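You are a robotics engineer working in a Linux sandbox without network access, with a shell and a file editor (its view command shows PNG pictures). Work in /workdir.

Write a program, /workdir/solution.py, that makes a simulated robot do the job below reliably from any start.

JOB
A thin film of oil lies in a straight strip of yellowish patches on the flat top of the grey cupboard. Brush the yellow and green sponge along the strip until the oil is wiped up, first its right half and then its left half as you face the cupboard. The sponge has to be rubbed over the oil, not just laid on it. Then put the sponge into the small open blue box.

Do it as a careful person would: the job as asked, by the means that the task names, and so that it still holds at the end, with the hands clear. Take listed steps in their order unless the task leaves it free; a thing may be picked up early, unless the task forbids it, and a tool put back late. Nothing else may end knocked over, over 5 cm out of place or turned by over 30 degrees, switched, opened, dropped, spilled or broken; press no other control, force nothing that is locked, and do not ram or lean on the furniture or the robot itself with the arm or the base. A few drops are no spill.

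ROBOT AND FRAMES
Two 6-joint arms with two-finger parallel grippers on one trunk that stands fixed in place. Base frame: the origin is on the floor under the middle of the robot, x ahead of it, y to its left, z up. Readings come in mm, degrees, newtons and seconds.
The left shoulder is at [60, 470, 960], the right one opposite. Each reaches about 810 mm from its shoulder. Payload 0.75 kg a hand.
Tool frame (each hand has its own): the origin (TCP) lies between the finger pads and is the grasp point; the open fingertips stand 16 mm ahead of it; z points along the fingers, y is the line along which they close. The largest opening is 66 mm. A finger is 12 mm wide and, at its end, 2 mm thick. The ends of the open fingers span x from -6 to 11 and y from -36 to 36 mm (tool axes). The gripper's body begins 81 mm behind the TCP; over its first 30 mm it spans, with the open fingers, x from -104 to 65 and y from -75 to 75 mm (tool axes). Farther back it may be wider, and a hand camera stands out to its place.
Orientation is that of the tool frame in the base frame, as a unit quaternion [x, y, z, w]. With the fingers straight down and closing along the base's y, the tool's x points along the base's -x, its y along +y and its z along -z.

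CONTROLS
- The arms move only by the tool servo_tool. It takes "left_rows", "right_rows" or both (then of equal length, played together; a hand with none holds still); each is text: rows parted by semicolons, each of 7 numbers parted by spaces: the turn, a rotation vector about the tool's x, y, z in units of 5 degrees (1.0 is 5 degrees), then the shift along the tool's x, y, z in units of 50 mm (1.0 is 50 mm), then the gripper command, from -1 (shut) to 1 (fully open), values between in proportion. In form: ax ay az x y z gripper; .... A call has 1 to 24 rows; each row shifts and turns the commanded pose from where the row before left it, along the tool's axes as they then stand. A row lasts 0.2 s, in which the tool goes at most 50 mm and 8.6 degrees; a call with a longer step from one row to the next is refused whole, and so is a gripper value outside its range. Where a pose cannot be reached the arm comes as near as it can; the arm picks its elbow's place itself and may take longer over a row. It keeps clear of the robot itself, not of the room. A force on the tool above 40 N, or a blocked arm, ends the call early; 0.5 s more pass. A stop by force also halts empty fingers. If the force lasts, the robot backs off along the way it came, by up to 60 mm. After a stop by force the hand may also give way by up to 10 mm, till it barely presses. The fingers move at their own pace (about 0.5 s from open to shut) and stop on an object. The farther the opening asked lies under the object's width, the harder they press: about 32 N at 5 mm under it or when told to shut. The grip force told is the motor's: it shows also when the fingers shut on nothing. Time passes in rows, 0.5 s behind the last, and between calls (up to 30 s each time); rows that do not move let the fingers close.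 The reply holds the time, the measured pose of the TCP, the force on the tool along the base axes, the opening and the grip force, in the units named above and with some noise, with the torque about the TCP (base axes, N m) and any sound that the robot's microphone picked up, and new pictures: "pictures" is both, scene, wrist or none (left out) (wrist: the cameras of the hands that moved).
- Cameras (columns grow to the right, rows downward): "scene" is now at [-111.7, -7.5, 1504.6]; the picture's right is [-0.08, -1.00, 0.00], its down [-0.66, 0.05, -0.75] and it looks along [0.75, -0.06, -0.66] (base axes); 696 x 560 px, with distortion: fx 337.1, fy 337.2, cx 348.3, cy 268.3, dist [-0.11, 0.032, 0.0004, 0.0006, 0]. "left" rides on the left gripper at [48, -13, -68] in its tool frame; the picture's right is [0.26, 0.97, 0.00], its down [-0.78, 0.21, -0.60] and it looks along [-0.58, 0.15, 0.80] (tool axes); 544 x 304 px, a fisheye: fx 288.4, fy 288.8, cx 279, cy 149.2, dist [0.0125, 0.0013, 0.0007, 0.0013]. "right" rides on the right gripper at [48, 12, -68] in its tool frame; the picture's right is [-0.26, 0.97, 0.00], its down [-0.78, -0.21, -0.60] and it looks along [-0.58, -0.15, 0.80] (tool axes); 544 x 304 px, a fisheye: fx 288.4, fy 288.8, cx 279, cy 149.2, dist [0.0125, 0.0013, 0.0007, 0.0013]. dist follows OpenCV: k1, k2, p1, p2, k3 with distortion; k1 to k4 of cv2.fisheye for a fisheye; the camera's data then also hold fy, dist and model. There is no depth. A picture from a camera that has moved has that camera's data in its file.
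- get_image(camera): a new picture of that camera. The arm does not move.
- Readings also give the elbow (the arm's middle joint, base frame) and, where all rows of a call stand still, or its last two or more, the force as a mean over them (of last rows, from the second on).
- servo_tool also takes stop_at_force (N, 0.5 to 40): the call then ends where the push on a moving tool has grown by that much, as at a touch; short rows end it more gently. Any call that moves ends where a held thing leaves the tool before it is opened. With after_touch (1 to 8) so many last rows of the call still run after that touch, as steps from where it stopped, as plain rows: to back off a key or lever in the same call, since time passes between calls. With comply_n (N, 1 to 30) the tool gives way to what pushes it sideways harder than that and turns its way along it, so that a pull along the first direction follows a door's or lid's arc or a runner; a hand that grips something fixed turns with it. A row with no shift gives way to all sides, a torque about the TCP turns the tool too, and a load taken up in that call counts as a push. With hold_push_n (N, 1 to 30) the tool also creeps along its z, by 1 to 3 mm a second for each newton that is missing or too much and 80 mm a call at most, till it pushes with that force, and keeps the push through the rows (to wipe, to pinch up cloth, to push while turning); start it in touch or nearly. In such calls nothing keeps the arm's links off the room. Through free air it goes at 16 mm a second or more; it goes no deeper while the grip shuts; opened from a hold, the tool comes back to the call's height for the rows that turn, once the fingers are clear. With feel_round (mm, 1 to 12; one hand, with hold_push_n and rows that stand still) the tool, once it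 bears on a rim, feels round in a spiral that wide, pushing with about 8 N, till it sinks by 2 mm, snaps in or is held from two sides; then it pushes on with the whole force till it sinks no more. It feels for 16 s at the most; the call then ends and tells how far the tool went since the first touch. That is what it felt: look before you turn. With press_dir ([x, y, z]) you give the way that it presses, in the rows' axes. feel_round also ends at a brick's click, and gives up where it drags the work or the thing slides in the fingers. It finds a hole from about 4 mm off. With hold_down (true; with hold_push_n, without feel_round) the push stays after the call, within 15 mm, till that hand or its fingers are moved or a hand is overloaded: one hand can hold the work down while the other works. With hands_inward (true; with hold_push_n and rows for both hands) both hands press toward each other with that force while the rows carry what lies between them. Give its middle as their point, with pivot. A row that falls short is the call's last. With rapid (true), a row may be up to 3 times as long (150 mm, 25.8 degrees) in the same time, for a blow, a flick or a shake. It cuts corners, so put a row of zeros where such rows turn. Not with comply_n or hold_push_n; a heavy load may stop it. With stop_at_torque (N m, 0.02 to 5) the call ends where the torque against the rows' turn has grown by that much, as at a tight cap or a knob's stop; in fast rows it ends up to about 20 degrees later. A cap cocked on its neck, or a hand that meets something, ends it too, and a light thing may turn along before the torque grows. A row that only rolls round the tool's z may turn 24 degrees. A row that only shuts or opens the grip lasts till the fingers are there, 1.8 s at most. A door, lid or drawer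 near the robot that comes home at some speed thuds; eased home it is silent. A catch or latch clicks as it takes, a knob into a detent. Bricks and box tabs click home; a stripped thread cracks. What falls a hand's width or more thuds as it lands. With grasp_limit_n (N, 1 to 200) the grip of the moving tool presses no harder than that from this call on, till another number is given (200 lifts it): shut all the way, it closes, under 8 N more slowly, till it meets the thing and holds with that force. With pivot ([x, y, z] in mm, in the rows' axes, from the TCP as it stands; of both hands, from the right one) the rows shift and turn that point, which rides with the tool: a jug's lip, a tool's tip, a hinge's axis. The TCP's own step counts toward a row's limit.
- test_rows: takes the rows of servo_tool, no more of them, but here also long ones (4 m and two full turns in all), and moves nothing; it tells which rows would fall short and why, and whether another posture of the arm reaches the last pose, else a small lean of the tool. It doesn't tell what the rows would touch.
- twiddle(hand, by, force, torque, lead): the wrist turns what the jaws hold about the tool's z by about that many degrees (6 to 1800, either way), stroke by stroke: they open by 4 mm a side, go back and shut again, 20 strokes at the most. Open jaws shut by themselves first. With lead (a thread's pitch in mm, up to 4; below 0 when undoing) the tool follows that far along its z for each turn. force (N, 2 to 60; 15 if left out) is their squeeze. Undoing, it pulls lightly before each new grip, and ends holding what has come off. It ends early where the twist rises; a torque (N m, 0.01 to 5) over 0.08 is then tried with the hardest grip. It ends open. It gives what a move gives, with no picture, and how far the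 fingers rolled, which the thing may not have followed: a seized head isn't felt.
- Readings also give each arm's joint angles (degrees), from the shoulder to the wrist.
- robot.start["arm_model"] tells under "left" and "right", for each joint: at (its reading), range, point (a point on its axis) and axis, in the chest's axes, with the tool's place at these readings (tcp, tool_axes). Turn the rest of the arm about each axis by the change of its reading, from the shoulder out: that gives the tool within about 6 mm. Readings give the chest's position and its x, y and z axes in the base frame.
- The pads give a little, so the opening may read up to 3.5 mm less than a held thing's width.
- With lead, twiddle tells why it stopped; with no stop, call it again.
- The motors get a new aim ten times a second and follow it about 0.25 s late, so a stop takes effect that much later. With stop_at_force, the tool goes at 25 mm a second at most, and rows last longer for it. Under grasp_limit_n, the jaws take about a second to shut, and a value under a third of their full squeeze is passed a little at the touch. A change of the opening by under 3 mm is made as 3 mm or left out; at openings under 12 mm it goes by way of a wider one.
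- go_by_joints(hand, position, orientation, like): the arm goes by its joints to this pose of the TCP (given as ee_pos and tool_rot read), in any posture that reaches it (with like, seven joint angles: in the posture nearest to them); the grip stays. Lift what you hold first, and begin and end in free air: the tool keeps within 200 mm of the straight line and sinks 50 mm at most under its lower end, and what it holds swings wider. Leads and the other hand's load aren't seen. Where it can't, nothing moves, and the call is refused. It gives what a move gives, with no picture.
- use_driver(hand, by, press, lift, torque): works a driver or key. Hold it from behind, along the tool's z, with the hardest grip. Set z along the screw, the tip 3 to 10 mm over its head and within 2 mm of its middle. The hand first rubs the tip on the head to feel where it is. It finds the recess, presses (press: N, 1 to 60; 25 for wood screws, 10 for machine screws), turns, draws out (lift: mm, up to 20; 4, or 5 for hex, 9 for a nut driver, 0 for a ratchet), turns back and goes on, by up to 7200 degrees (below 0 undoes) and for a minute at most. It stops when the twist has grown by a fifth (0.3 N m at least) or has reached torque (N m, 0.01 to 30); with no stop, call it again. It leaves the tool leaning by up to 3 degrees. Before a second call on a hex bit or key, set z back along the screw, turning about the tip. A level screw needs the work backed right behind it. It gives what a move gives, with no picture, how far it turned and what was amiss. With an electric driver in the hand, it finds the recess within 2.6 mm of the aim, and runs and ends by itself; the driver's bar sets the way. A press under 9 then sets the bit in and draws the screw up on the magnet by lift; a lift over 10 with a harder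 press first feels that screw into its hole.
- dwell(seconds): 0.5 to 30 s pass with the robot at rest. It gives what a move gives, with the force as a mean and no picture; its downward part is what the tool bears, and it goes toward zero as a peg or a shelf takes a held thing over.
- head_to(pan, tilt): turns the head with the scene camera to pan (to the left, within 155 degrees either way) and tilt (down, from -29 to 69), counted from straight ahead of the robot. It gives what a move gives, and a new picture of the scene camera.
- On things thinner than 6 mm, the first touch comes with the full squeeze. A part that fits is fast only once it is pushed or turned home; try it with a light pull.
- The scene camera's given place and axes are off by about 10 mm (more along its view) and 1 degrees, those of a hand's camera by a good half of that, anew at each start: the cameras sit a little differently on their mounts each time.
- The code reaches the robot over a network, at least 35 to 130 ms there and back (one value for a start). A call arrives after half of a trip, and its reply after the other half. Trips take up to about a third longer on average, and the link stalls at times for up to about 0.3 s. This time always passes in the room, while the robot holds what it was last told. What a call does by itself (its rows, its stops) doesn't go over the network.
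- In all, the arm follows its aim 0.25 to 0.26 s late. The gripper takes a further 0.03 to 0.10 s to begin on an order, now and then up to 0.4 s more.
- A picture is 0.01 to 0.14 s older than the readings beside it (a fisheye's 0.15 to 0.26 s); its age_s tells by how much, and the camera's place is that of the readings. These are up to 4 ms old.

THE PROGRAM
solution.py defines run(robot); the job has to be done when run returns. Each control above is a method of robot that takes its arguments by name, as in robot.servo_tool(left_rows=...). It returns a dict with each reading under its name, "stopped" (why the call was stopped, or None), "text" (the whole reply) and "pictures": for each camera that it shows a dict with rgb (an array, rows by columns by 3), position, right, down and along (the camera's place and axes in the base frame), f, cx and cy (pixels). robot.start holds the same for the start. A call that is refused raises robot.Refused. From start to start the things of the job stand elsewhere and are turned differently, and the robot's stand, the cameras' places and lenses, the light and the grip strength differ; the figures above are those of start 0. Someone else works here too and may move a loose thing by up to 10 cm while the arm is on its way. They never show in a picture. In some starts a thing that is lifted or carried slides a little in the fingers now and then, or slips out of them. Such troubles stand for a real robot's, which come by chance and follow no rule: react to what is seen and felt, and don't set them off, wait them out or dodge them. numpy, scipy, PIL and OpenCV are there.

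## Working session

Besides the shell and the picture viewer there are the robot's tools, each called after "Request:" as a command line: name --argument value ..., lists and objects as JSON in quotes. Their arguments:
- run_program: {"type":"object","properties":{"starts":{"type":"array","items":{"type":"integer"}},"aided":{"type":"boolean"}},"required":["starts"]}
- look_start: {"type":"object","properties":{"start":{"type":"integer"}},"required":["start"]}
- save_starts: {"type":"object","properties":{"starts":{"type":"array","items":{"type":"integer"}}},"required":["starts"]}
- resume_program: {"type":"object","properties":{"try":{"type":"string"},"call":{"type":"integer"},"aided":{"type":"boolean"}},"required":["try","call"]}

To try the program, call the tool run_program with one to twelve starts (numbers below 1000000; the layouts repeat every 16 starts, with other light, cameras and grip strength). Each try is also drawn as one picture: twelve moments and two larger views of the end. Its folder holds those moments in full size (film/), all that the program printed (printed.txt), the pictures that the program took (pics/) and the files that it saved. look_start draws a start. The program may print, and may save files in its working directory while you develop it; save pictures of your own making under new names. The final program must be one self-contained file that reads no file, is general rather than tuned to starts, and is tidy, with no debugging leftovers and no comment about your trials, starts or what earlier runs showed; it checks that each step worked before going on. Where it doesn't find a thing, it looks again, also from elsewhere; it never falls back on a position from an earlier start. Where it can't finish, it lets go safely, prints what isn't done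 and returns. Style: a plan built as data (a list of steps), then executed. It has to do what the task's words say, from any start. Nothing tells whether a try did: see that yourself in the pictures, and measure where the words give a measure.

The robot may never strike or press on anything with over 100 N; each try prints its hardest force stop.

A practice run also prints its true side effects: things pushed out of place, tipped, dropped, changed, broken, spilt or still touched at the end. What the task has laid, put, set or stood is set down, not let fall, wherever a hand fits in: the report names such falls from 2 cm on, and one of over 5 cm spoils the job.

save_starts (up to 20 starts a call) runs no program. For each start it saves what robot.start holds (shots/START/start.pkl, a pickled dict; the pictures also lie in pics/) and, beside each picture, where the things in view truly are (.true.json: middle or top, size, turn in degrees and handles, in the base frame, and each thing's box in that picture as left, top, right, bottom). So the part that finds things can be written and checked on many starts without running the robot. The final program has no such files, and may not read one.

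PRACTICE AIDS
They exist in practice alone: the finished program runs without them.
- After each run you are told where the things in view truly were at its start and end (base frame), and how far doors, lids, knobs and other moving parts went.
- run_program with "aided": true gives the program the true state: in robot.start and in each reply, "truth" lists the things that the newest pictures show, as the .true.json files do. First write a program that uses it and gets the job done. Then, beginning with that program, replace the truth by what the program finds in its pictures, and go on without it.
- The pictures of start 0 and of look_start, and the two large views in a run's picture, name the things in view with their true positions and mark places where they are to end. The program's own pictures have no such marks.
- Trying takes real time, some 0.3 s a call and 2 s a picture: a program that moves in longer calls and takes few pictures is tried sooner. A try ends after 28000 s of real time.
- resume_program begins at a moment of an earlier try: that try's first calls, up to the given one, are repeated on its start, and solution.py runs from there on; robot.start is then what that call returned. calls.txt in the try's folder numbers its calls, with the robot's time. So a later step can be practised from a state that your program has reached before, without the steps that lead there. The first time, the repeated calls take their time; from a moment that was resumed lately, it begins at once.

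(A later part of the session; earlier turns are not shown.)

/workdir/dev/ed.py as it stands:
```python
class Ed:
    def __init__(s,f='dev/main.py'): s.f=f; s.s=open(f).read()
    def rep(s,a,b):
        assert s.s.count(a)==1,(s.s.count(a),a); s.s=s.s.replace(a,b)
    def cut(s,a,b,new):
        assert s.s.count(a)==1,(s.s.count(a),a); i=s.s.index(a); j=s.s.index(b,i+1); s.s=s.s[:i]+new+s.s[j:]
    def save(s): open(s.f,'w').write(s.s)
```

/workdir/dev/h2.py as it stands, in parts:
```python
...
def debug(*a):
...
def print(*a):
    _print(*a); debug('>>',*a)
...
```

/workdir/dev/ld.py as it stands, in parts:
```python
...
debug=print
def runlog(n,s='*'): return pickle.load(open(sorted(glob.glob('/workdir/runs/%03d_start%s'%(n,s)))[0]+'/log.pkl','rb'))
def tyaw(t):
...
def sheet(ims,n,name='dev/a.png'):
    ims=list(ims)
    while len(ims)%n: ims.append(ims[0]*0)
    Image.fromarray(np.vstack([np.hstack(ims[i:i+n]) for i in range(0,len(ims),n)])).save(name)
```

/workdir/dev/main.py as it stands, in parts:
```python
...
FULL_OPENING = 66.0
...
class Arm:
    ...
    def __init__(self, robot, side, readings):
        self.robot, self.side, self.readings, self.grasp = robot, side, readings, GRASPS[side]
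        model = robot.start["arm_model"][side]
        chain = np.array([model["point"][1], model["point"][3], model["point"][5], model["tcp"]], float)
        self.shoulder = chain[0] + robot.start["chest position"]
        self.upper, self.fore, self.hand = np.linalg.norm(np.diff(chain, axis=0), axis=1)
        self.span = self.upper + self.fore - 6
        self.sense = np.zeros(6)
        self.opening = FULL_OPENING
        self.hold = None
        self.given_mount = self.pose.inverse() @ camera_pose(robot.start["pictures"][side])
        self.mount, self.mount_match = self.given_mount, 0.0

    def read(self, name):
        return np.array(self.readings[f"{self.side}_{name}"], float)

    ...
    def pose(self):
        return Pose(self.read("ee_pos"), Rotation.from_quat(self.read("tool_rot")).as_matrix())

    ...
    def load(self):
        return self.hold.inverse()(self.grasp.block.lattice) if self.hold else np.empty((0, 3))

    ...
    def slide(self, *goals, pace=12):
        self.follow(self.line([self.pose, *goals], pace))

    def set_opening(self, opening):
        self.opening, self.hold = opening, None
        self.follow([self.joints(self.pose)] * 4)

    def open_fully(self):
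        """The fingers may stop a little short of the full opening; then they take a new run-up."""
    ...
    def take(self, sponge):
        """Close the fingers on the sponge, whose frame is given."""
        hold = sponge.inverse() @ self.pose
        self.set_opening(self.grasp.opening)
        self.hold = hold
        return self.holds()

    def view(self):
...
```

View /workdir/dev/a.png

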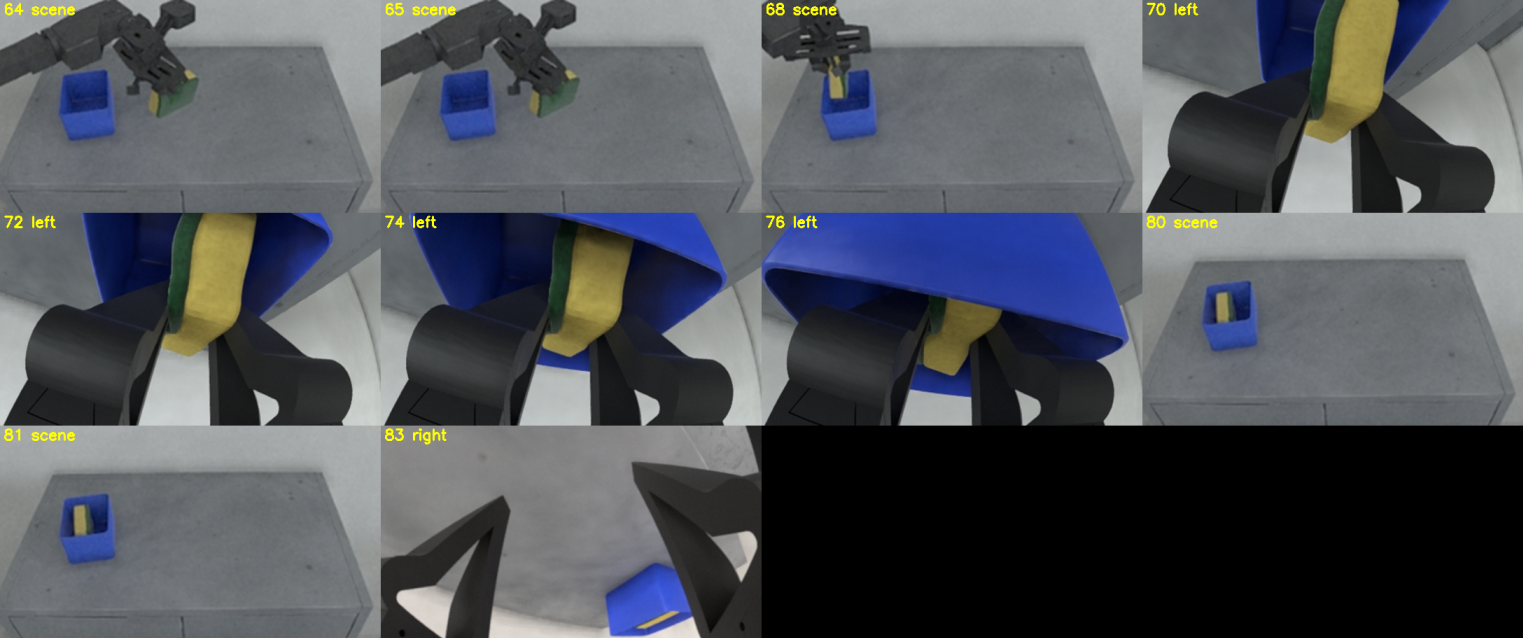

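```bash
cd /workdir; cat > dev/tr.py <<'E'
exec(open('dev/ld.py').read())
for s in sys.argv[2:]:
    L=runlog(int(sys.argv[1]),s); last={}; print('--',s)
    for i,(n,k,o) in enumerate(L):
        for t in o.get('truth') or []:
            nm=t['name'].split()[-1]; v=(t['centre'],t.get('yaw'))
            if last.get(nm)!=v and (nm=='box' or i>60): print(i,n,k.get('camera'),nm,v)
            last[nm]=v
E
python3 dev/tr.py 13 0 14 11
```

```text
-- 0
0 start None box ([483.0, 262.0, 940.0], -15.0)
61 servo_tool None sponge ([519.0, 140.0, 931.0], None)
62 servo_tool None sponge ([503.0, 111.0, 931.0], None)
63 servo_tool None sponge ([530.0, 59.0, 926.0], None)
64 servo_tool None sponge ([506.0, 134.0, 931.0], None)
65 servo_tool None sponge ([505.0, 95.0, 931.0], None)
66 servo_tool None sponge ([529.0, 79.0, 925.0], None)
67 servo_tool None sponge ([520.0, 19.0, 953.0], None)
68 servo_tool None sponge ([488.0, 57.0, 1023.0], None)
71 servo_tool None sponge ([482.0, 264.0, 1020.0], None)
72 servo_tool None sponge ([483.0, 261.0, 1020.0], None)
74 servo_tool None sponge ([482.0, 264.0, 996.0], None)
75 get_image left sponge ([482.0, 265.0, 995.0], None)
76 servo_tool None sponge ([481.0, 262.0, 969.0], None)
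78 servo_tool None sponge ([481.0, 262.0, 945.0], None)
80 servo_tool None sponge ([482.0, 261.0, 933.0], None)
80 servo_tool None box ([480.0, 258.0, 940.0], -15.0)
82 servo_tool None sponge ([483.0, 261.0, 936.0], None)
83 servo_tool None sponge ([482.0, 262.0, 936.0], None)
83 servo_tool None box ([479.0, 259.0, 940.0], -15.0)
-- 14
0 start None box ([486.0, 256.0, 940.0], -79.0)
61 servo_tool None sponge ([472.0, 143.0, 926.0], None)
62 servo_tool None sponge ([479.0, 35.0, 944.0], None)
63 servo_tool None sponge ([435.0, 63.0, 1015.0], None)
66 servo_tool None sponge ([493.0, 266.0, 1019.0], None)
67 servo_tool None sponge ([490.0, 263.0, 1022.0], None)
68 get_image scene sponge ([490.0, 262.0, 1022.0], None)
69 servo_tool None sponge ([489.0, 262.0, 1001.0], None)
71 servo_tool None sponge ([490.0, 263.0, 971.0], None)
72 get_image left sponge ([490.0, 263.0, 970.0], None)
73 servo_tool None sponge ([489.0, 267.0, 947.0], None)
75 servo_tool None sponge ([494.0, 264.0, 934.0], None)
75 servo_tool None box ([491.0, 255.0, 940.0], -79.0)
77 servo_tool None sponge ([495.0, 267.0, 936.0], None)
77 servo_tool None box ([492.0, 256.0, 940.0], -80.0)
-- 11
0 start None box ([641.0, 233.0, 940.0], 91.0)
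61 servo_tool None sponge ([509.0, 58.0, 932.0], None)
62 servo_tool None sponge ([503.0, 178.0, 930.0], None)
63 servo_tool None sponge ([508.0, 70.0, 931.0], None)
64 servo_tool None sponge ([512.0, 172.0, 928.0], None)
65 servo_tool None sponge ([519.0, 27.0, 956.0], None)
66 servo_tool None sponge ([486.0, 63.0, 1024.0], None)
69 servo_tool None sponge ([643.0, 236.0, 1039.0], None)
70 servo_tool None sponge ([643.0, 235.0, 1039.0], None)
72 servo_tool None sponge ([643.0, 237.0, 1011.0], None)
74 servo_tool None sponge ([644.0, 235.0, 986.0], None)
76 servo_tool None sponge ([643.0, 237.0, 958.0], None)
78 servo_tool None sponge ([645.0, 236.0, 935.0], None)
78 servo_tool None box ([643.0, 233.0, 940.0], 91.0)
80 servo_tool None sponge ([644.0, 236.0, 936.0], None)
```

Request:
run_program --starts '[1,2,3,4,5,6,7,8,9,10,13,15]' --aided true

```text
start 1: the program ran to its end; ended at 196 s after 88 calls; force stops 0; side effects: none; picture: runs/014_start1/film.png
truly, at the start (base frame, mm): sponge middle [470.0, -263.0, 916.0]; sample box middle [471.0, 248.0, 940.0], turned -143.0 degrees
truly, at the end (base frame, mm): sponge middle [480.0, 254.0, 936.0]; sample box middle [466.0, 256.0, 940.0], turned -142.0 degrees
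Done: the oil is wiped up and the sponge is in the box.

start 2: the program ran to its end; ended at 184 s after 85 calls; force stops 0; side effects: none; picture: runs/014_start2/film.png
truly, at the start (base frame, mm): sponge middle [396.0, -178.0, 916.0]; sample box middle [406.0, 317.0, 940.0], turned -85.0 degrees
truly, at the end (base frame, mm): sponge middle [407.0, 326.0, 936.0]; sample box middle [407.0, 316.0, 940.0], turned -86.0 degrees
Done: the oil is wiped up and the sponge is in the box.

start 3: the program ran to its end; ended at 231 s after 106 calls; force stops 0; side effects: none; picture: runs/014_start3/film.png
truly, at the start (base frame, mm): sponge middle [411.0, -145.0, 916.0]; sample box middle [442.0, 306.0, 940.0], turned -118.0 degrees
truly, at the end (base frame, mm): sponge middle [448.0, 311.0, 936.0]; sample box middle [445.0, 303.0, 940.0], turned -118.0 degrees
   STOP 41 stopped in row 3 (right hand): the held thing left the tool; the commanded pose is now the 0.0 8.4
Done: the oil is wiped up and the sponge is in the box.

start 4: the program ran to its end; ended at 204 s after 90 calls; force stops 0; side effects: none; picture: runs/014_start4/film.png
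truly, at the start (base frame, mm): sponge middle [408.0, -291.0, 916.0]; sample box middle [428.0, 302.0, 940.0], turned 79.0 degrees
truly, at the end (base frame, mm): sponge middle [432.0, 303.0, 936.0]; sample box middle [431.0, 299.0, 940.0], turned 79.0 degrees
Done: the oil is wiped up and the sponge is in the box.

start 5: the program ran to its end; ended at 199 s after 88 calls; force stops 0; side effects: none; picture: runs/014_start5/film.png
truly, at the start (base frame, mm): sponge middle [370.0, -142.0, 916.0]; sample box middle [470.0, 331.0, 940.0], turned -88.0 degrees
truly, at the end (base frame, mm): sponge middle [483.0, 332.0, 936.0]; sample box middle [472.0, 329.0, 940.0], turned -88.0 degrees
Done: the oil is wiped up and the sponge is in the box.

start 6: the program ran to its end; ended at 222 s after 105 calls; force stops 0; side effects: none; picture: runs/014_start6/film.png
truly, at the start (base frame, mm): sponge middle [509.0, -274.0, 916.0]; sample box middle [496.0, 347.0, 940.0], turned -99.0 degrees
truly, at the end (base frame, mm): sponge middle [506.0, 347.0, 936.0]; sample box middle [499.0, 344.0, 940.0], turned -99.0 degrees
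   STOP 41 stopped in row 2 (right hand): the held thing left the tool; the commanded pose is now the 0.1 9.6
Done: the oil is wiped up and the sponge is in the box.

start 7: the program ran to its end; ended at 206 s after 90 calls; force stops 0; side effects: none; picture: runs/014_start7/film.png
truly, at the start (base frame, mm): sponge middle [495.0, -297.0, 916.0]; sample box middle [580.0, 324.0, 940.0], turned 136.0 degrees
truly, at the end (base frame, mm): sponge middle [575.0, 333.0, 936.0]; sample box middle [581.0, 324.0, 940.0], turned 135.0 degrees
Done: the oil is wiped up and the sponge is in the box.

start 8: the program ran to its end; ended at 218 s after 94 calls; force stops 0; side effects: none; picture: runs/014_start8/film.png
truly, at the start (base frame, mm): sponge middle [396.0, -167.0, 916.0]; sample box middle [583.0, 242.0, 940.0], turned 118.0 degrees
truly, at the end (base frame, mm): sponge middle [585.0, 238.0, 936.0]; sample box middle [586.0, 234.0, 940.0], turned 119.0 degrees
   STOP 31 stopped in row 1 (right hand): the held thing left the tool; the commanded pose is now the 0.1 9.8
   STOP 53 stopped in row 3 (left hand): the held thing left the tool; the commanded pose is now the  12.3 9.7
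Done: the oil is wiped up and the sponge is in the box.

start 9: the program ran to its end; ended at 237 s after 107 calls; force stops 0; side effects: none; picture: runs/014_start9/film.png
truly, at the start (base frame, mm): sponge middle [422.0, -240.0, 916.0]; sample box middle [408.0, 276.0, 940.0], turned -97.0 degrees
truly, at the end (base frame, mm): sponge middle [411.0, 276.0, 936.0]; sample box middle [408.0, 276.0, 940.0], turned -97.0 degrees
   STOP 41 stopped in row 2 (right hand): the held thing left the tool; the commanded pose is now the 0.0 7.1
   STOP 42 stopped in row 3 (right hand): the held thing left the tool; the commanded pose is now the 0.0 9.1
   STOP 44 stopped in row 2 (right hand): the held thing left the tool; the commanded pose is now the 0.0 8.2
Done: the oil is wiped up and the sponge is in the box.

start 10: the program ran to its end; ended at 196 s after 108 calls; force stops 0; side effects: none; picture: runs/014_start10/film.png
truly, at the start (base frame, mm): sponge middle [535.0, -201.0, 916.0]; sample box middle [619.0, 274.0, 940.0], turned -137.0 degrees
truly, at the end (base frame, mm): sponge middle [445.0, -14.0, 933.0]; sample box middle [619.0, 274.0, 940.0], turned -137.0 degrees
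   STOP 31 stopped in row 2 (right hand): the held thing left the tool; the commanded pose is now the 0.0 9.0
   STOP 32 stopped in row 2 (right hand): the held thing left the tool; the commanded pose is now the 0.1 10.8
   STOP 52 stopped in row 4 (left hand): the held thing left the tool; the commanded pose is now the  11.5 8.1
Setback in 'wipe the left half of the strip': the box is nowhere to be seen
Setback in 'wipe the left half of the strip': the box is nowhere to be seen
Setback in 'wipe the left half of the strip': the box is nowhere to be seen
Not done: wipe the left half of the strip; put the sponge into the box and take the hands away

start 13: the program ran to its end; ended at 200 s after 87 calls; force stops 0; side effects: none; picture: runs/014_start13/film.png
truly, at the start (base frame, mm): sponge middle [506.0, -90.0, 916.0]; sample box middle [598.0, 317.0, 940.0], turned -24.0 degrees
truly, at the end (base frame, mm): sponge middle [610.0, 317.0, 936.0]; sample box middle [597.0, 318.0, 940.0], turned -23.0 degrees
   STOP 30 stopped in row 2 (right hand): the held thing left the tool; the commanded pose is now the 0.1 8.2
   STOP 50 stopped in row 5 (left hand): the held thing left the tool; the commanded pose is now the  11.7 8.3
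Done: the oil is wiped up and the sponge is in the box.

start 15: the program ran to its end; ended at 228 s after 106 calls; force stops 0; side effects: none; picture: runs/014_start15/film.png
truly, at the start (base frame, mm): sponge middle [429.0, -191.0, 916.0]; sample box middle [589.0, 285.0, 940.0], turned -18.0 degrees
truly, at the end (base frame, mm): sponge middle [616.0, 275.0, 936.0]; sample box middle [589.0, 289.0, 940.0], turned -18.0 degrees
   STOP 41 stopped in row 2 (right hand): the held thing left the tool; the commanded pose is now the 0.0 9.1
   STOP 61 stopped in row 2 (left hand): the held thing left the tool; the commanded pose is now the  9.9 9.3
Done: the oil is wiped up and the sponge is in the box.
```

```bash
cd /workdir; for s in 10 3 9; do echo "--- $s"; cat runs/014_start$s/debug.txt | grep -v -E "down|seat"; done; grep -h -E "oil (left|right)|way" runs/014_start*/debug.txt | tr '\n' ';'; python3 dev/sheet.py 14/10 all 50:72
```

```text
--- 10
[0] == find the box and the oil
[6] found box box40 [591.1 280.1 940. ] hd 132.9 mis 0.28 ERR [-27.9   6.1   0. ]
[8] close box40 [620.  275.  941.7] hd 132.9 mis 0.54 ERR [1.  1.  1.7] tip [ 92.   78.6 102.5] slant [ 7.5 -1.5  2.1]
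[9] shows box 3167 2684 0
[9] aligned [ 2.8 -5.   0.4  0.8  0.5  0.3] 901.68 None
[11] found box box40 [621.  275.8 941.7] hd 133.2 mis 0.21 ERR [2.  1.8 1.7]
[12] found oil [[451, -75], [453, -25], [452, 27], [454, 78]]
[12] == pick up the sponge
[13] found sponge sponge15 [ 523.8 -209.9  917.2] hd 112.8 mis 0.34 ERR [-11.2  -8.9   1.2]
[15] close sponge15 [ 533.3 -199.3  914.4] hd 112.8 mis 0.39 ERR [-1.7  1.7 -1.6] tip [-7.8 12.4 79. ] slant [-1.4  1.8  4.6]
[16] shows sponge 1236 1176 0
[16] aligned [-0.2 -7.4 22.   0.9  0.3 -0.2] 900.31 [[459, -68], [461, -19], [459, 31], [460, 82]]
[18] close sponge15 [ 532.4 -198.2  914.5] hd 112.8 mis 0.28 ERR [-2.6  2.8 -1.5] tip [-2.8  4.1 46.8] slant [-1.5  2.   5.1]
[20] close sponge15 [ 532.3 -199.3  914.2] hd 112.8 mis 0.30 ERR [-2.7  1.7 -1.8] tip [ 1.7  3.8 28. ] slant [-1.9  1.8  5. ]
[22] close sponge15 [ 532.8 -198.9  914. ] hd 112.8 mis 0.56 ERR [-2.2  2.1 -2. ] tip [ 0.2  5.  11.2] slant [-1.2  2.   5. ]
[24] close sponge15 [ 533.2 -198.3  914.3] hd 112.8 mis 0.36 ERR [-2.8  1.7 -1.7] tip [-0.3  0.3 15.6] slant [-1.3  1.9  4.8]
[26] close sponge15 [ 536.4 -197.3  914.5] hd 112.8 mis 0.38 ERR [-1.6  1.7 -1.5] tip [ 0.3 -0.9  6.4] slant [-1.4  1.5  4.8]
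[28] close sponge15 [ 537.4 -196.7  914.7] hd 112.8 mis 0.72 ERR [-1.6  1.3 -1.3] tip [ 1.5  0.1 -5.9] slant [-1.3  1.3  4.9]
[30] close sponge15 [ 537.5 -197.1  914.7] hd 112.8 mis 0.77 ERR [-1.5  0.9 -1.3] tip [ 1.   0.2 -5.9] slant [-1.2  1.2  4.9]
[31] >>    STOP 31 stopped in row 2 (right hand): the held thing left the tool; the commanded pose is now the 0.00 9.00
[32] >>    STOP 32 stopped in row 2 (right hand): the held thing left the tool; the commanded pose is now the 0.10 10.80
[34] == wipe the right half of the strip
[36] shows box 3163 2896 0
[36] stroke [([464.0, -130.0, 916.0], [454.0, -130.0, 916.0], 0.0), ([466.0, -33.0, 916.0], [456.0, -33.0, 916.0], 0.0)] 0.00
[44] oil right 0.009 1.00
[44] == pass the sponge to the left hand
[47] handover [10.6 -5.3 19.5] [-6.8  3.8 -0.6] 1.20
[49] handover [-6.5 -4.9  2.9] [ 1.5  1.5 -1.7] 1.51
[51] handover [ 0.5  5.8 -0.3] [-0.8  0.8 -0.2] 1.81
[52] >>    STOP 52 stopped in row 4 (left hand): the held thing left the tool; the commanded pose is now the  11.50 8.10
[56] == wipe the left half of the strip
[58] shows box 3163 515 0
[71] >> Setback in 'wipe the left half of the strip': the box is nowhere to be seen
[71] == wipe the left half of the strip
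[72] shows box 3164 525 0
[85] >> Setback in 'wipe the left half of the strip': the box is nowhere to be seen
[85] == wipe the left half of the strip
[86] shows box 3159 492 0
[99] >> Setback in 'wipe the left half of the strip': the box is nowhere to be seen
[99] stroke [([431.0, 6.0, 945.0], [453.0, -17.0, 945.0], 0.0), ([432.0, 150.0, 945.0], [455.0, 127.0, 945.0], 0.0)] 0.00
[105] >> Not done: wipe the left half of the strip; put the sponge into the box and take the hands away
[107] closeup
--- 3
[0] == find the box and the oil
[5] found box box40 [432.2 292.9 940. ] hd -27.7 mis 0.31 ERR [ -9.8 -13.1   0. ]
[7] close box40 [446.1 305.3 944.6] hd -27.7 mis 0.79 ERR [ 4.1 -0.7  4.6] tip [-104.9  -47.4  108.1] slant [-1.   1.8 -0.1]
[8] shows box 3151 2538 0
[8] aligned [-2.6 -4.1 -2.2  0.6 -0.4  0.2] 904.64 None
[10] found box box40 [445.7 305.  944.6] hd -27.3 mis 0.29 ERR [ 3.7 -1.   4.6]
[11] found oil [[467, -17], [468, 33], [465, 82], [465, 132]]
[11] == pick up the sponge
[12] found sponge sponge15 [ 417.9 -140.6  920.1] hd 146.7 mis 0.32 ERR [6.9 4.4 4.1]
[25] close sponge15 [ 416.4 -148.8  920.7] hd -33.3 mis 0.33 ERR [ 5.4 -3.8  4.7] tip [-4.   7.6 74.5] slant [ 0.1 -1.2 -3.4]
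[26] shows sponge 1051 823 0
[26] aligned [ -0.1  -4.  -15.3   0.6  -0.2   0.2] 904.91 [[466, -22], [467, 28], [465, 78], [465, 129]]
[28] close sponge15 [ 416.3 -149.4  920. ] hd -33.3 mis 0.47 ERR [ 5.3 -4.4  4. ] tip [ 0.6 -3.5 48.3] slant [ 1.  -0.9 -3.2]
[30] close sponge15 [ 418.2 -148.3  922.1] hd -33.3 mis 0.44 ERR [ 7.2 -3.3  6.1] tip [-0.4 -5.9 25.5] slant [-2.4 -0.3 -2.9]
[32] close sponge15 [ 416.8 -149.   920.2] hd -33.3 mis 0.50 ERR [ 5.8 -4.   4.2] tip [ 0.7 -5.4 14.6] slant [ 0.8 -1.2 -3.3]
[34] close sponge15 [ 418.3 -147.1  920.2] hd -33.3 mis 0.40 ERR [ 5.3 -4.1  4.2] tip [ 0.5 -0.3 13.8] slant [ 0.5 -0.7 -3.5]
[36] close sponge15 [ 420.2 -144.6  921.1] hd -33.3 mis 0.56 ERR [ 6.2 -3.6  5.1] tip [-0.2  0.9  4.4] slant [-0.  -1.3 -3.8]
[38] close sponge15 [ 419.8 -144.7  921.4] hd -33.3 mis 0.93 ERR [ 5.8 -3.7  5.4] tip [ 0.6 -0.3 -6. ] slant [ 0.2 -1.5 -3.6]
[40] close sponge15 [ 419.8 -144.4  921.1] hd -33.3 mis 0.73 ERR [ 5.8 -3.4  5.1] tip [ 0.4  0.3 -4. ] slant [ 0.1 -1.7 -3.6]
[41] >>    STOP 41 stopped in row 3 (right hand): the held thing left the tool; the commanded pose is now the 0.00 8.40
[43] == wipe the right half of the strip
[46] shows box 2955 2754 0
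[46] stroke [([471.0, -85.0, 922.0], [461.0, -85.0, 922.0], 0.0), ([472.0, 14.0, 922.0], [462.0, 13.0, 922.0], 0.0)] 0.00
[54] oil right 0.006 1.00
[54] == pass the sponge to the left hand
[57] handover [ 3.4 -5.   2.1] [ 3.4  0.9 -0.9] 1.19
[59] handover [-2.2 -0.2  0.5] [ 2.8 -0.1 -1.5] 1.55
[61] handover [-0.8 -1.7  0.9] [-0.8  0.2 -1.3] 1.86
[73] == wipe the left half of the strip
[75] shows box 2955 2749 0
[75] stroke [([441.0, 57.0, 951.0], [464.0, 35.0, 951.0], 0.0), ([435.0, 194.0, 951.0], [463.0, 178.0, 951.0], 1.5)] 1.50
[86] oil left 0.006 1.00
[86] == put the sponge into the box and take the hands away
[87] found box box40 [445.3 304.2 944.9] hd -27.5 mis 0.28 ERR [ 3.3 -1.8  4.9]
[87] way 6.97 (0, 42, 0, 0, 0)
[90] shows box 2945 2433 0
[102] found box box40 [448.1 301.4 944.9] hd 152.8 mis 0.27 ERR [ 3.1 -1.6  4.9]
[103] shows sponge 1467 271 0
[103] >> Done: the oil is wiped up and the sponge is in the box.
[105] closeup
--- 9
[0] == find the box and the oil
[6] found box box40 [421.5 261.1 940. ] hd 171.7 mis 0.25 ERR [ 13.5 -14.9   0. ]
[8] close box40 [413.1 278.4 941.4] hd 171.7 mis 0.60 ERR [5.1 2.4 1.4] tip [ 90.2   1.8 112.3] slant [-0.9 -3.8  1.2]
[9] shows box 4454 3820 0
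[9] aligned [-5.4  1.6 -4.4 -0.2 -0.8 -0.1] 901.44 None
[11] found box box40 [413.2 278.2 941.4] hd -7.9 mis 0.24 ERR [5.2 2.2 1.4]
[12] found oil [[510, -68], [512, -19], [510, 31], [512, 82]]
[12] == pick up the sponge
[13] found sponge sponge15 [ 420.  -237.5  916.9] hd 48.0 mis 0.24 ERR [-2.   2.5  0.9]
[25] close sponge15 [ 421.7 -238.   921.9] hd 48.0 mis 0.25 ERR [-0.3  2.   5.9] tip [-1.5  2.2 70.6] slant [-1.4 -1.7  1.4]
[26] shows sponge 1568 1431 0
[26] aligned [-5.4  0.8 -6.1 -0.1 -0.8 -0.2] 903.90 [[511, -68], [513, -19], [512, 31], [513, 82]]
[28] close sponge15 [ 419.5 -234.6  923.4] hd 48.0 mis 0.28 ERR [-2.5  5.4  7.4] tip [-1.  -0.4 40.4] slant [-1.8 -1.9  1.8]
[30] close sponge15 [ 419.4 -234.6  923.4] hd 48.0 mis 0.28 ERR [-2.6  5.4  7.4] tip [ 1.   3.9 32.3] slant [-1.5 -2.   2.1]
[32] close sponge15 [ 419.3 -234.8  923.4] hd 48.0 mis 0.46 ERR [-2.7  5.2  7.4] tip [ 1.4  5.3 14.4] slant [-1.3 -2.2  2.2]
[34] close sponge15 [ 420.4 -235.4  923.7] hd 48.0 mis 0.38 ERR [-1.6  4.6  7.7] tip [ 1.7 -0.1 15.4] slant [-1.9 -2.1  1.7]
[36] close sponge15 [ 421.7 -238.6  921.7] hd 48.0 mis 0.46 ERR [-0.3  1.4  5.7] tip [ 1.3 -0.4  7.1] slant [-2.2 -1.6  1. ]
[38] close sponge15 [ 421.7 -239.   921.4] hd 48.0 mis 0.77 ERR [-0.3  1.   5.4] tip [ 0.4  0.3 -5.4] slant [-1.8 -1.9  0.8]
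[40] close sponge15 [ 421.8 -239.1  921.7] hd 48.0 mis 0.83 ERR [-0.2  0.9  5.7] tip [-0.8  0.  -6.3] slant [-1.9 -1.8  0.9]
[41] >>    STOP 41 stopped in row 2 (right hand): the held thing left the tool; the commanded pose is now the 0.00 7.10
[42] >>    STOP 42 stopped in row 3 (right hand): the held thing left the tool; the commanded pose is now the 0.00 9.10
[44] >>    STOP 44 stopped in row 2 (right hand): the held thing left the tool; the commanded pose is now the 0.00 8.20
[45] == wipe the right half of the strip
[47] shows box 4408 4139 0
[47] stroke [([515.0, -132.0, 919.0], [505.0, -131.0, 919.0], 0.0), ([518.0, -34.0, 919.0], [508.0, -34.0, 919.0], 0.0)] 0.00
[55] oil right 0.007 1.00
[55] == pass the sponge to the left hand
[58] handover [  0.2   1.4 -10. ] [-1.1  2.8 -1.3] 1.35
[60] handover [-2.8  0.9  3.4] [ 1.3  1.1 -0.6] 1.59
[62] handover [ 2.1 -0.3  0.4] [-2.3  0.4 -2.1] 1.91
[74] == wipe the left half of the strip
[76] shows box 4408 4130 0
[76] stroke [([483.0, 11.0, 949.0], [506.0, -12.0, 949.0], 0.0), ([480.0, 146.0, 949.0], [507.0, 130.0, 949.0], 1.5)] 1.50
[87] oil left 0.008 1.00
[87] == put the sponge into the box and take the hands away
[88] found box box40 [413.3 278.1 943.9] hd -7.7 mis 0.24 ERR [5.3 2.1 3.9]
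[88] way 6.37 (0, 42, 0, 0, 4)
[91] shows box 4442 3651 0
[103] found box box40 [413.2 278.  943.9] hd -7.7 mis 0.24 ERR [5.2 2.  3.9]
[104] shows sponge 2339 448 0
[104] >> Done: the oil is wiped up and the sponge is in the box.
[106] closeup
[42] oil right 0.007 1.00;[66] oil left 0.009 1.00;[66] == put the sponge into the box and take the hands away;[67] way 6.41 (0, 42, 0, 0, -8);[44] oil right 0.009 1.00;[105] >> Not done: wipe the left half of the strip; put the sponge into the box and take the hands away;[42] oil right 0.008 1.00;[67] oil left 0.008 1.00;[67] == put the sponge into the box and take the hands away;[68] way 4.17 (0, 42, 0, 8, -8);[53] oil right 0.009 1.00;[86] oil left 0.006 1.00;[86] == put the sponge into the box and take the hands away;[87] way 4.56 (180, 42, 0, 8, 8);[41] oil right 0.007 1.00;[65] oil left 0.006 1.00;[65] == put the sponge into the box and take the hands away;[66] way 6.18 (0, 42, 0, 0, 0);[54] oil right 0.006 1.00;[86] oil left 0.006 1.00;[86] == put the sponge into the box and take the hands away;[87] way 6.97 (0, 42, 0, 0, 0);[44] oil right 0.009 1.00;[70] oil left 0.008 1.00;[70] == put the sponge into the box and take the hands away;[71] way 6.65 (0, 42, -8, 0, -4);[44] oil right 0.004 1.00;[68] oil left 0.005 1.00;[68] == put the sponge into the box and take the hands away;[69] way 5.30 (0, 42, -8, 8, -4);[53] oil right 0.010 1.00;[85] oil left 0.011 1.00;[85] == put the sponge into the box and take the hands away;[86] way 5.65 (180, 42, -8, 0, -8);[44] oil right 0.006 1.00;[68] oil left 0.006 1.00;[68] == put the sponge into the box and take the hands away;[71] way 5.64 (0, 42, 0, 0, 4);[45] oil right 0.007 1.00;[72] oil left 0.008 1.00;[72] == put the sponge into the box and take the hands away;[75] way 6.56 (0, 42, 0, 4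, 4);[55] oil right 0.007 1.00;[87] oil left 0.008 1.00;[87] == put the sponge into the box and take the hands away;[88] way 6.37 (0, 42, 0, 0, 4);
```

View /workdir/dev/a.png

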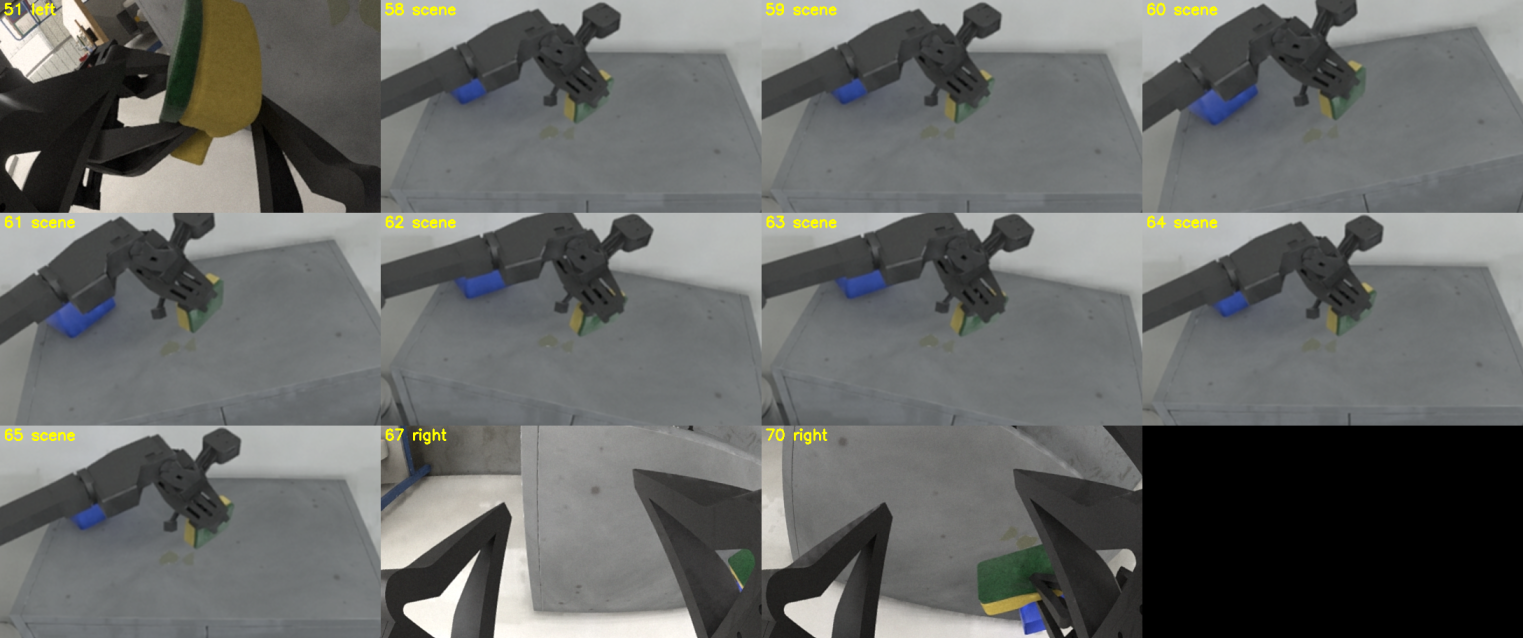

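```bash
cd /workdir; cat > dev/ends.py <<'E'
# closeups + last scene of every start of a run
exec(open('dev/ld.py').read())
sys.path.insert(0,'dev'); from cam import proj
ims=[]
for d in sorted(sum((glob.glob('runs/%03d_start*'%int(n)) for n in sys.argv[1:]),[]),key=lambda d:int(d.split('start')[1])):
    L=pickle.load(open(d+'/log.pkl','rb'))
    p=[o['pictures']['right'] for n,k,o in L if 'right' in (o.get('pictures') or {})][-1]
    im=(255*(p['rgb']/255.)**.8).astype(np.uint8); cv2.putText(im,d.split('start')[1],(5,25),0,.9,(255,255,0),2)
    ims.append(im)
sheet(ims,3)
E
python3 dev/ends.py 13 14
python3 - <<'E'
exec(open('dev/ld.py').read())
for s in (1,2,3,4,5,6,7,8,9,10,13,15):
    L=runlog(14,s); print(s,[o['right_width'] for n,k,o in L[:26] if 'right_width' in o])
E
```

```text
1 [66.0, 66.0, 66.0, 66.0, 66.0, 66.0, 66.0, 66.0, 66.0, 66.0, 66.0, 66.0]
2 [66.1, 66.1, 66.1, 66.1, 66.1, 66.1, 66.1, 66.1, 66.1, 66.1, 66.1]
3 [65.9, 65.9, 65.9, 65.9, 65.9, 61.0, 65.9, 61.0, 65.9, 61.0, 65.9, 61.0, 65.9, 61.0, 65.9, 65.9, 65.9]
4 [66.0, 66.0, 66.0, 66.0, 66.0, 66.0, 66.0, 66.0, 66.0, 66.0, 66.0, 66.0]
5 [66.1, 66.1, 66.1, 66.1, 66.1, 66.1, 66.1, 66.1, 66.1, 66.1, 66.1, 66.1]
6 [65.9, 65.9, 65.9, 65.9, 65.9, 65.9, 61.0, 65.9, 61.0, 65.9, 61.0, 65.9, 61.0, 65.9, 61.0, 65.9, 65.9]
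7 [66.0, 66.0, 66.0, 66.0, 66.0, 66.0, 66.0, 66.0, 66.0, 66.0, 66.0, 66.0]
8 [66.1, 66.1, 66.1, 66.1, 66.1, 66.1, 66.1, 66.1, 66.1, 66.1, 66.1, 66.1]
9 [65.9, 65.9, 65.9, 65.9, 65.9, 65.9, 60.8, 65.9, 60.8, 65.9, 60.8, 65.9, 60.8, 65.9, 60.8, 65.9, 65.9]
10 [66.0, 66.0, 66.0, 66.0, 66.0, 66.0, 66.0, 66.0, 66.0, 66.0, 66.0, 66.0]
13 [66.0, 66.0, 66.0, 66.0, 66.0, 66.0, 66.0, 66.0, 66.0, 66.0, 66.0]
15 [65.9, 65.9, 65.9, 65.9, 65.9, 65.9, 60.8, 65.9, 60.8, 65.9, 60.8, 65.9, 60.8, 65.9, 60.8, 65.9, 65.9]
```

View /workdir/dev/a.png

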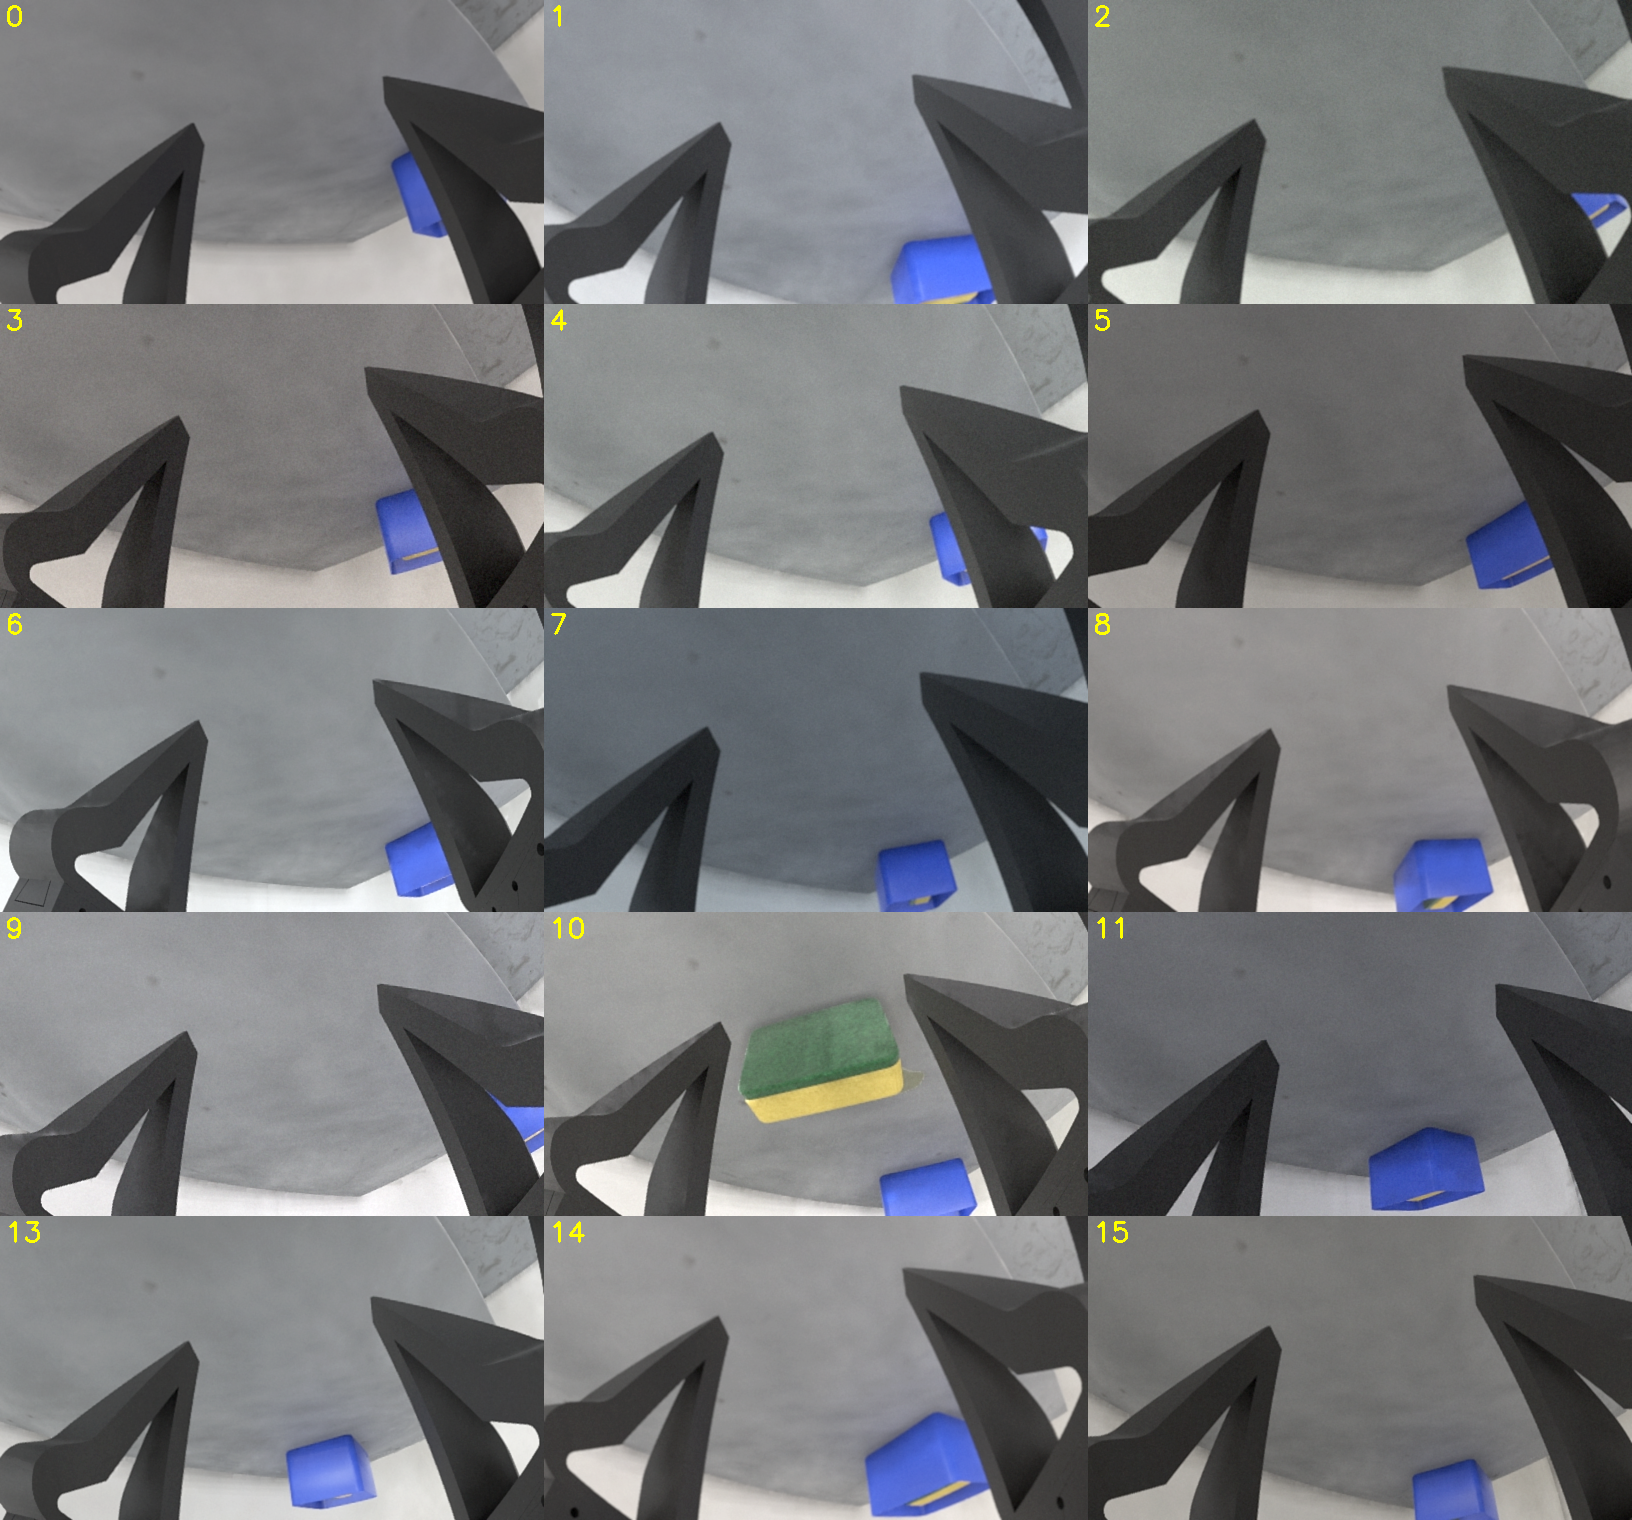

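```bash
cd /workdir; python3 - <<'E'
exec(open('dev/ld.py').read())
for s in (1,2,3,4,5,6,7,8,9,10,13,15):
    L=runlog(14,s); w=[o['right_width'] for n,k,o in L[28:] if 'right_rows' in k]; print(s,L[0][2]['right_width'],[x for x in w[8:] if x>40][:4])
E
python3 - <<'E'
import sys; sys.path.insert(0,'dev')
from ed import Ed
e=Ed()
e.cut("    def open_fully(self):","    def take(",'''    def open_fully(self):
        if self.read("width") < FULL_OPENING - 0.5:
            self.set_opening(FULL_OPENING)

''')
e.rep("spot, self.top + 95))","spot, self.top + 150))")
e.rep("for height in (95, 70, 45, 20, -6)]","for height in (100, 70, 45, 20, 0)]")
e.rep('''        for pose in way[1:]:
            arm.slide(pose, pace=6)
            debug('down', arm.pose.p - pose.p, arm.read('contact_force'), arm.view() and '')
''','''        for pose in way[1:]:
            arm.slide(pose, pace=6)
''')
e.save()
E
cat dev/main.py dev/h2.py > solution.py
```

```text
1 66.0 [66.0, 66.0, 66.0, 66.0]
2 66.1 [66.1, 65.8, 65.8, 65.8]
3 65.9 [65.9, 59.6, 65.9, 59.6]
4 66.0 [65.9, 61.4, 66.0, 66.0]
5 66.1 [66.1, 66.1, 66.1, 66.1]
6 65.9 [65.9, 61.3, 65.9, 61.3]
7 66.0 [66.0, 66.0, 66.0, 66.0]
8 66.1 [65.9, 61.4, 66.1, 66.1]
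9 65.9 [65.9, 61.2, 65.9, 61.2]
10 66.0 [66.0, 66.0, 66.0, 66.0]
13 66.0 [66.0, 66.0, 66.0, 66.0]
15 65.9 [65.9, 61.2, 65.9, 61.2]
```

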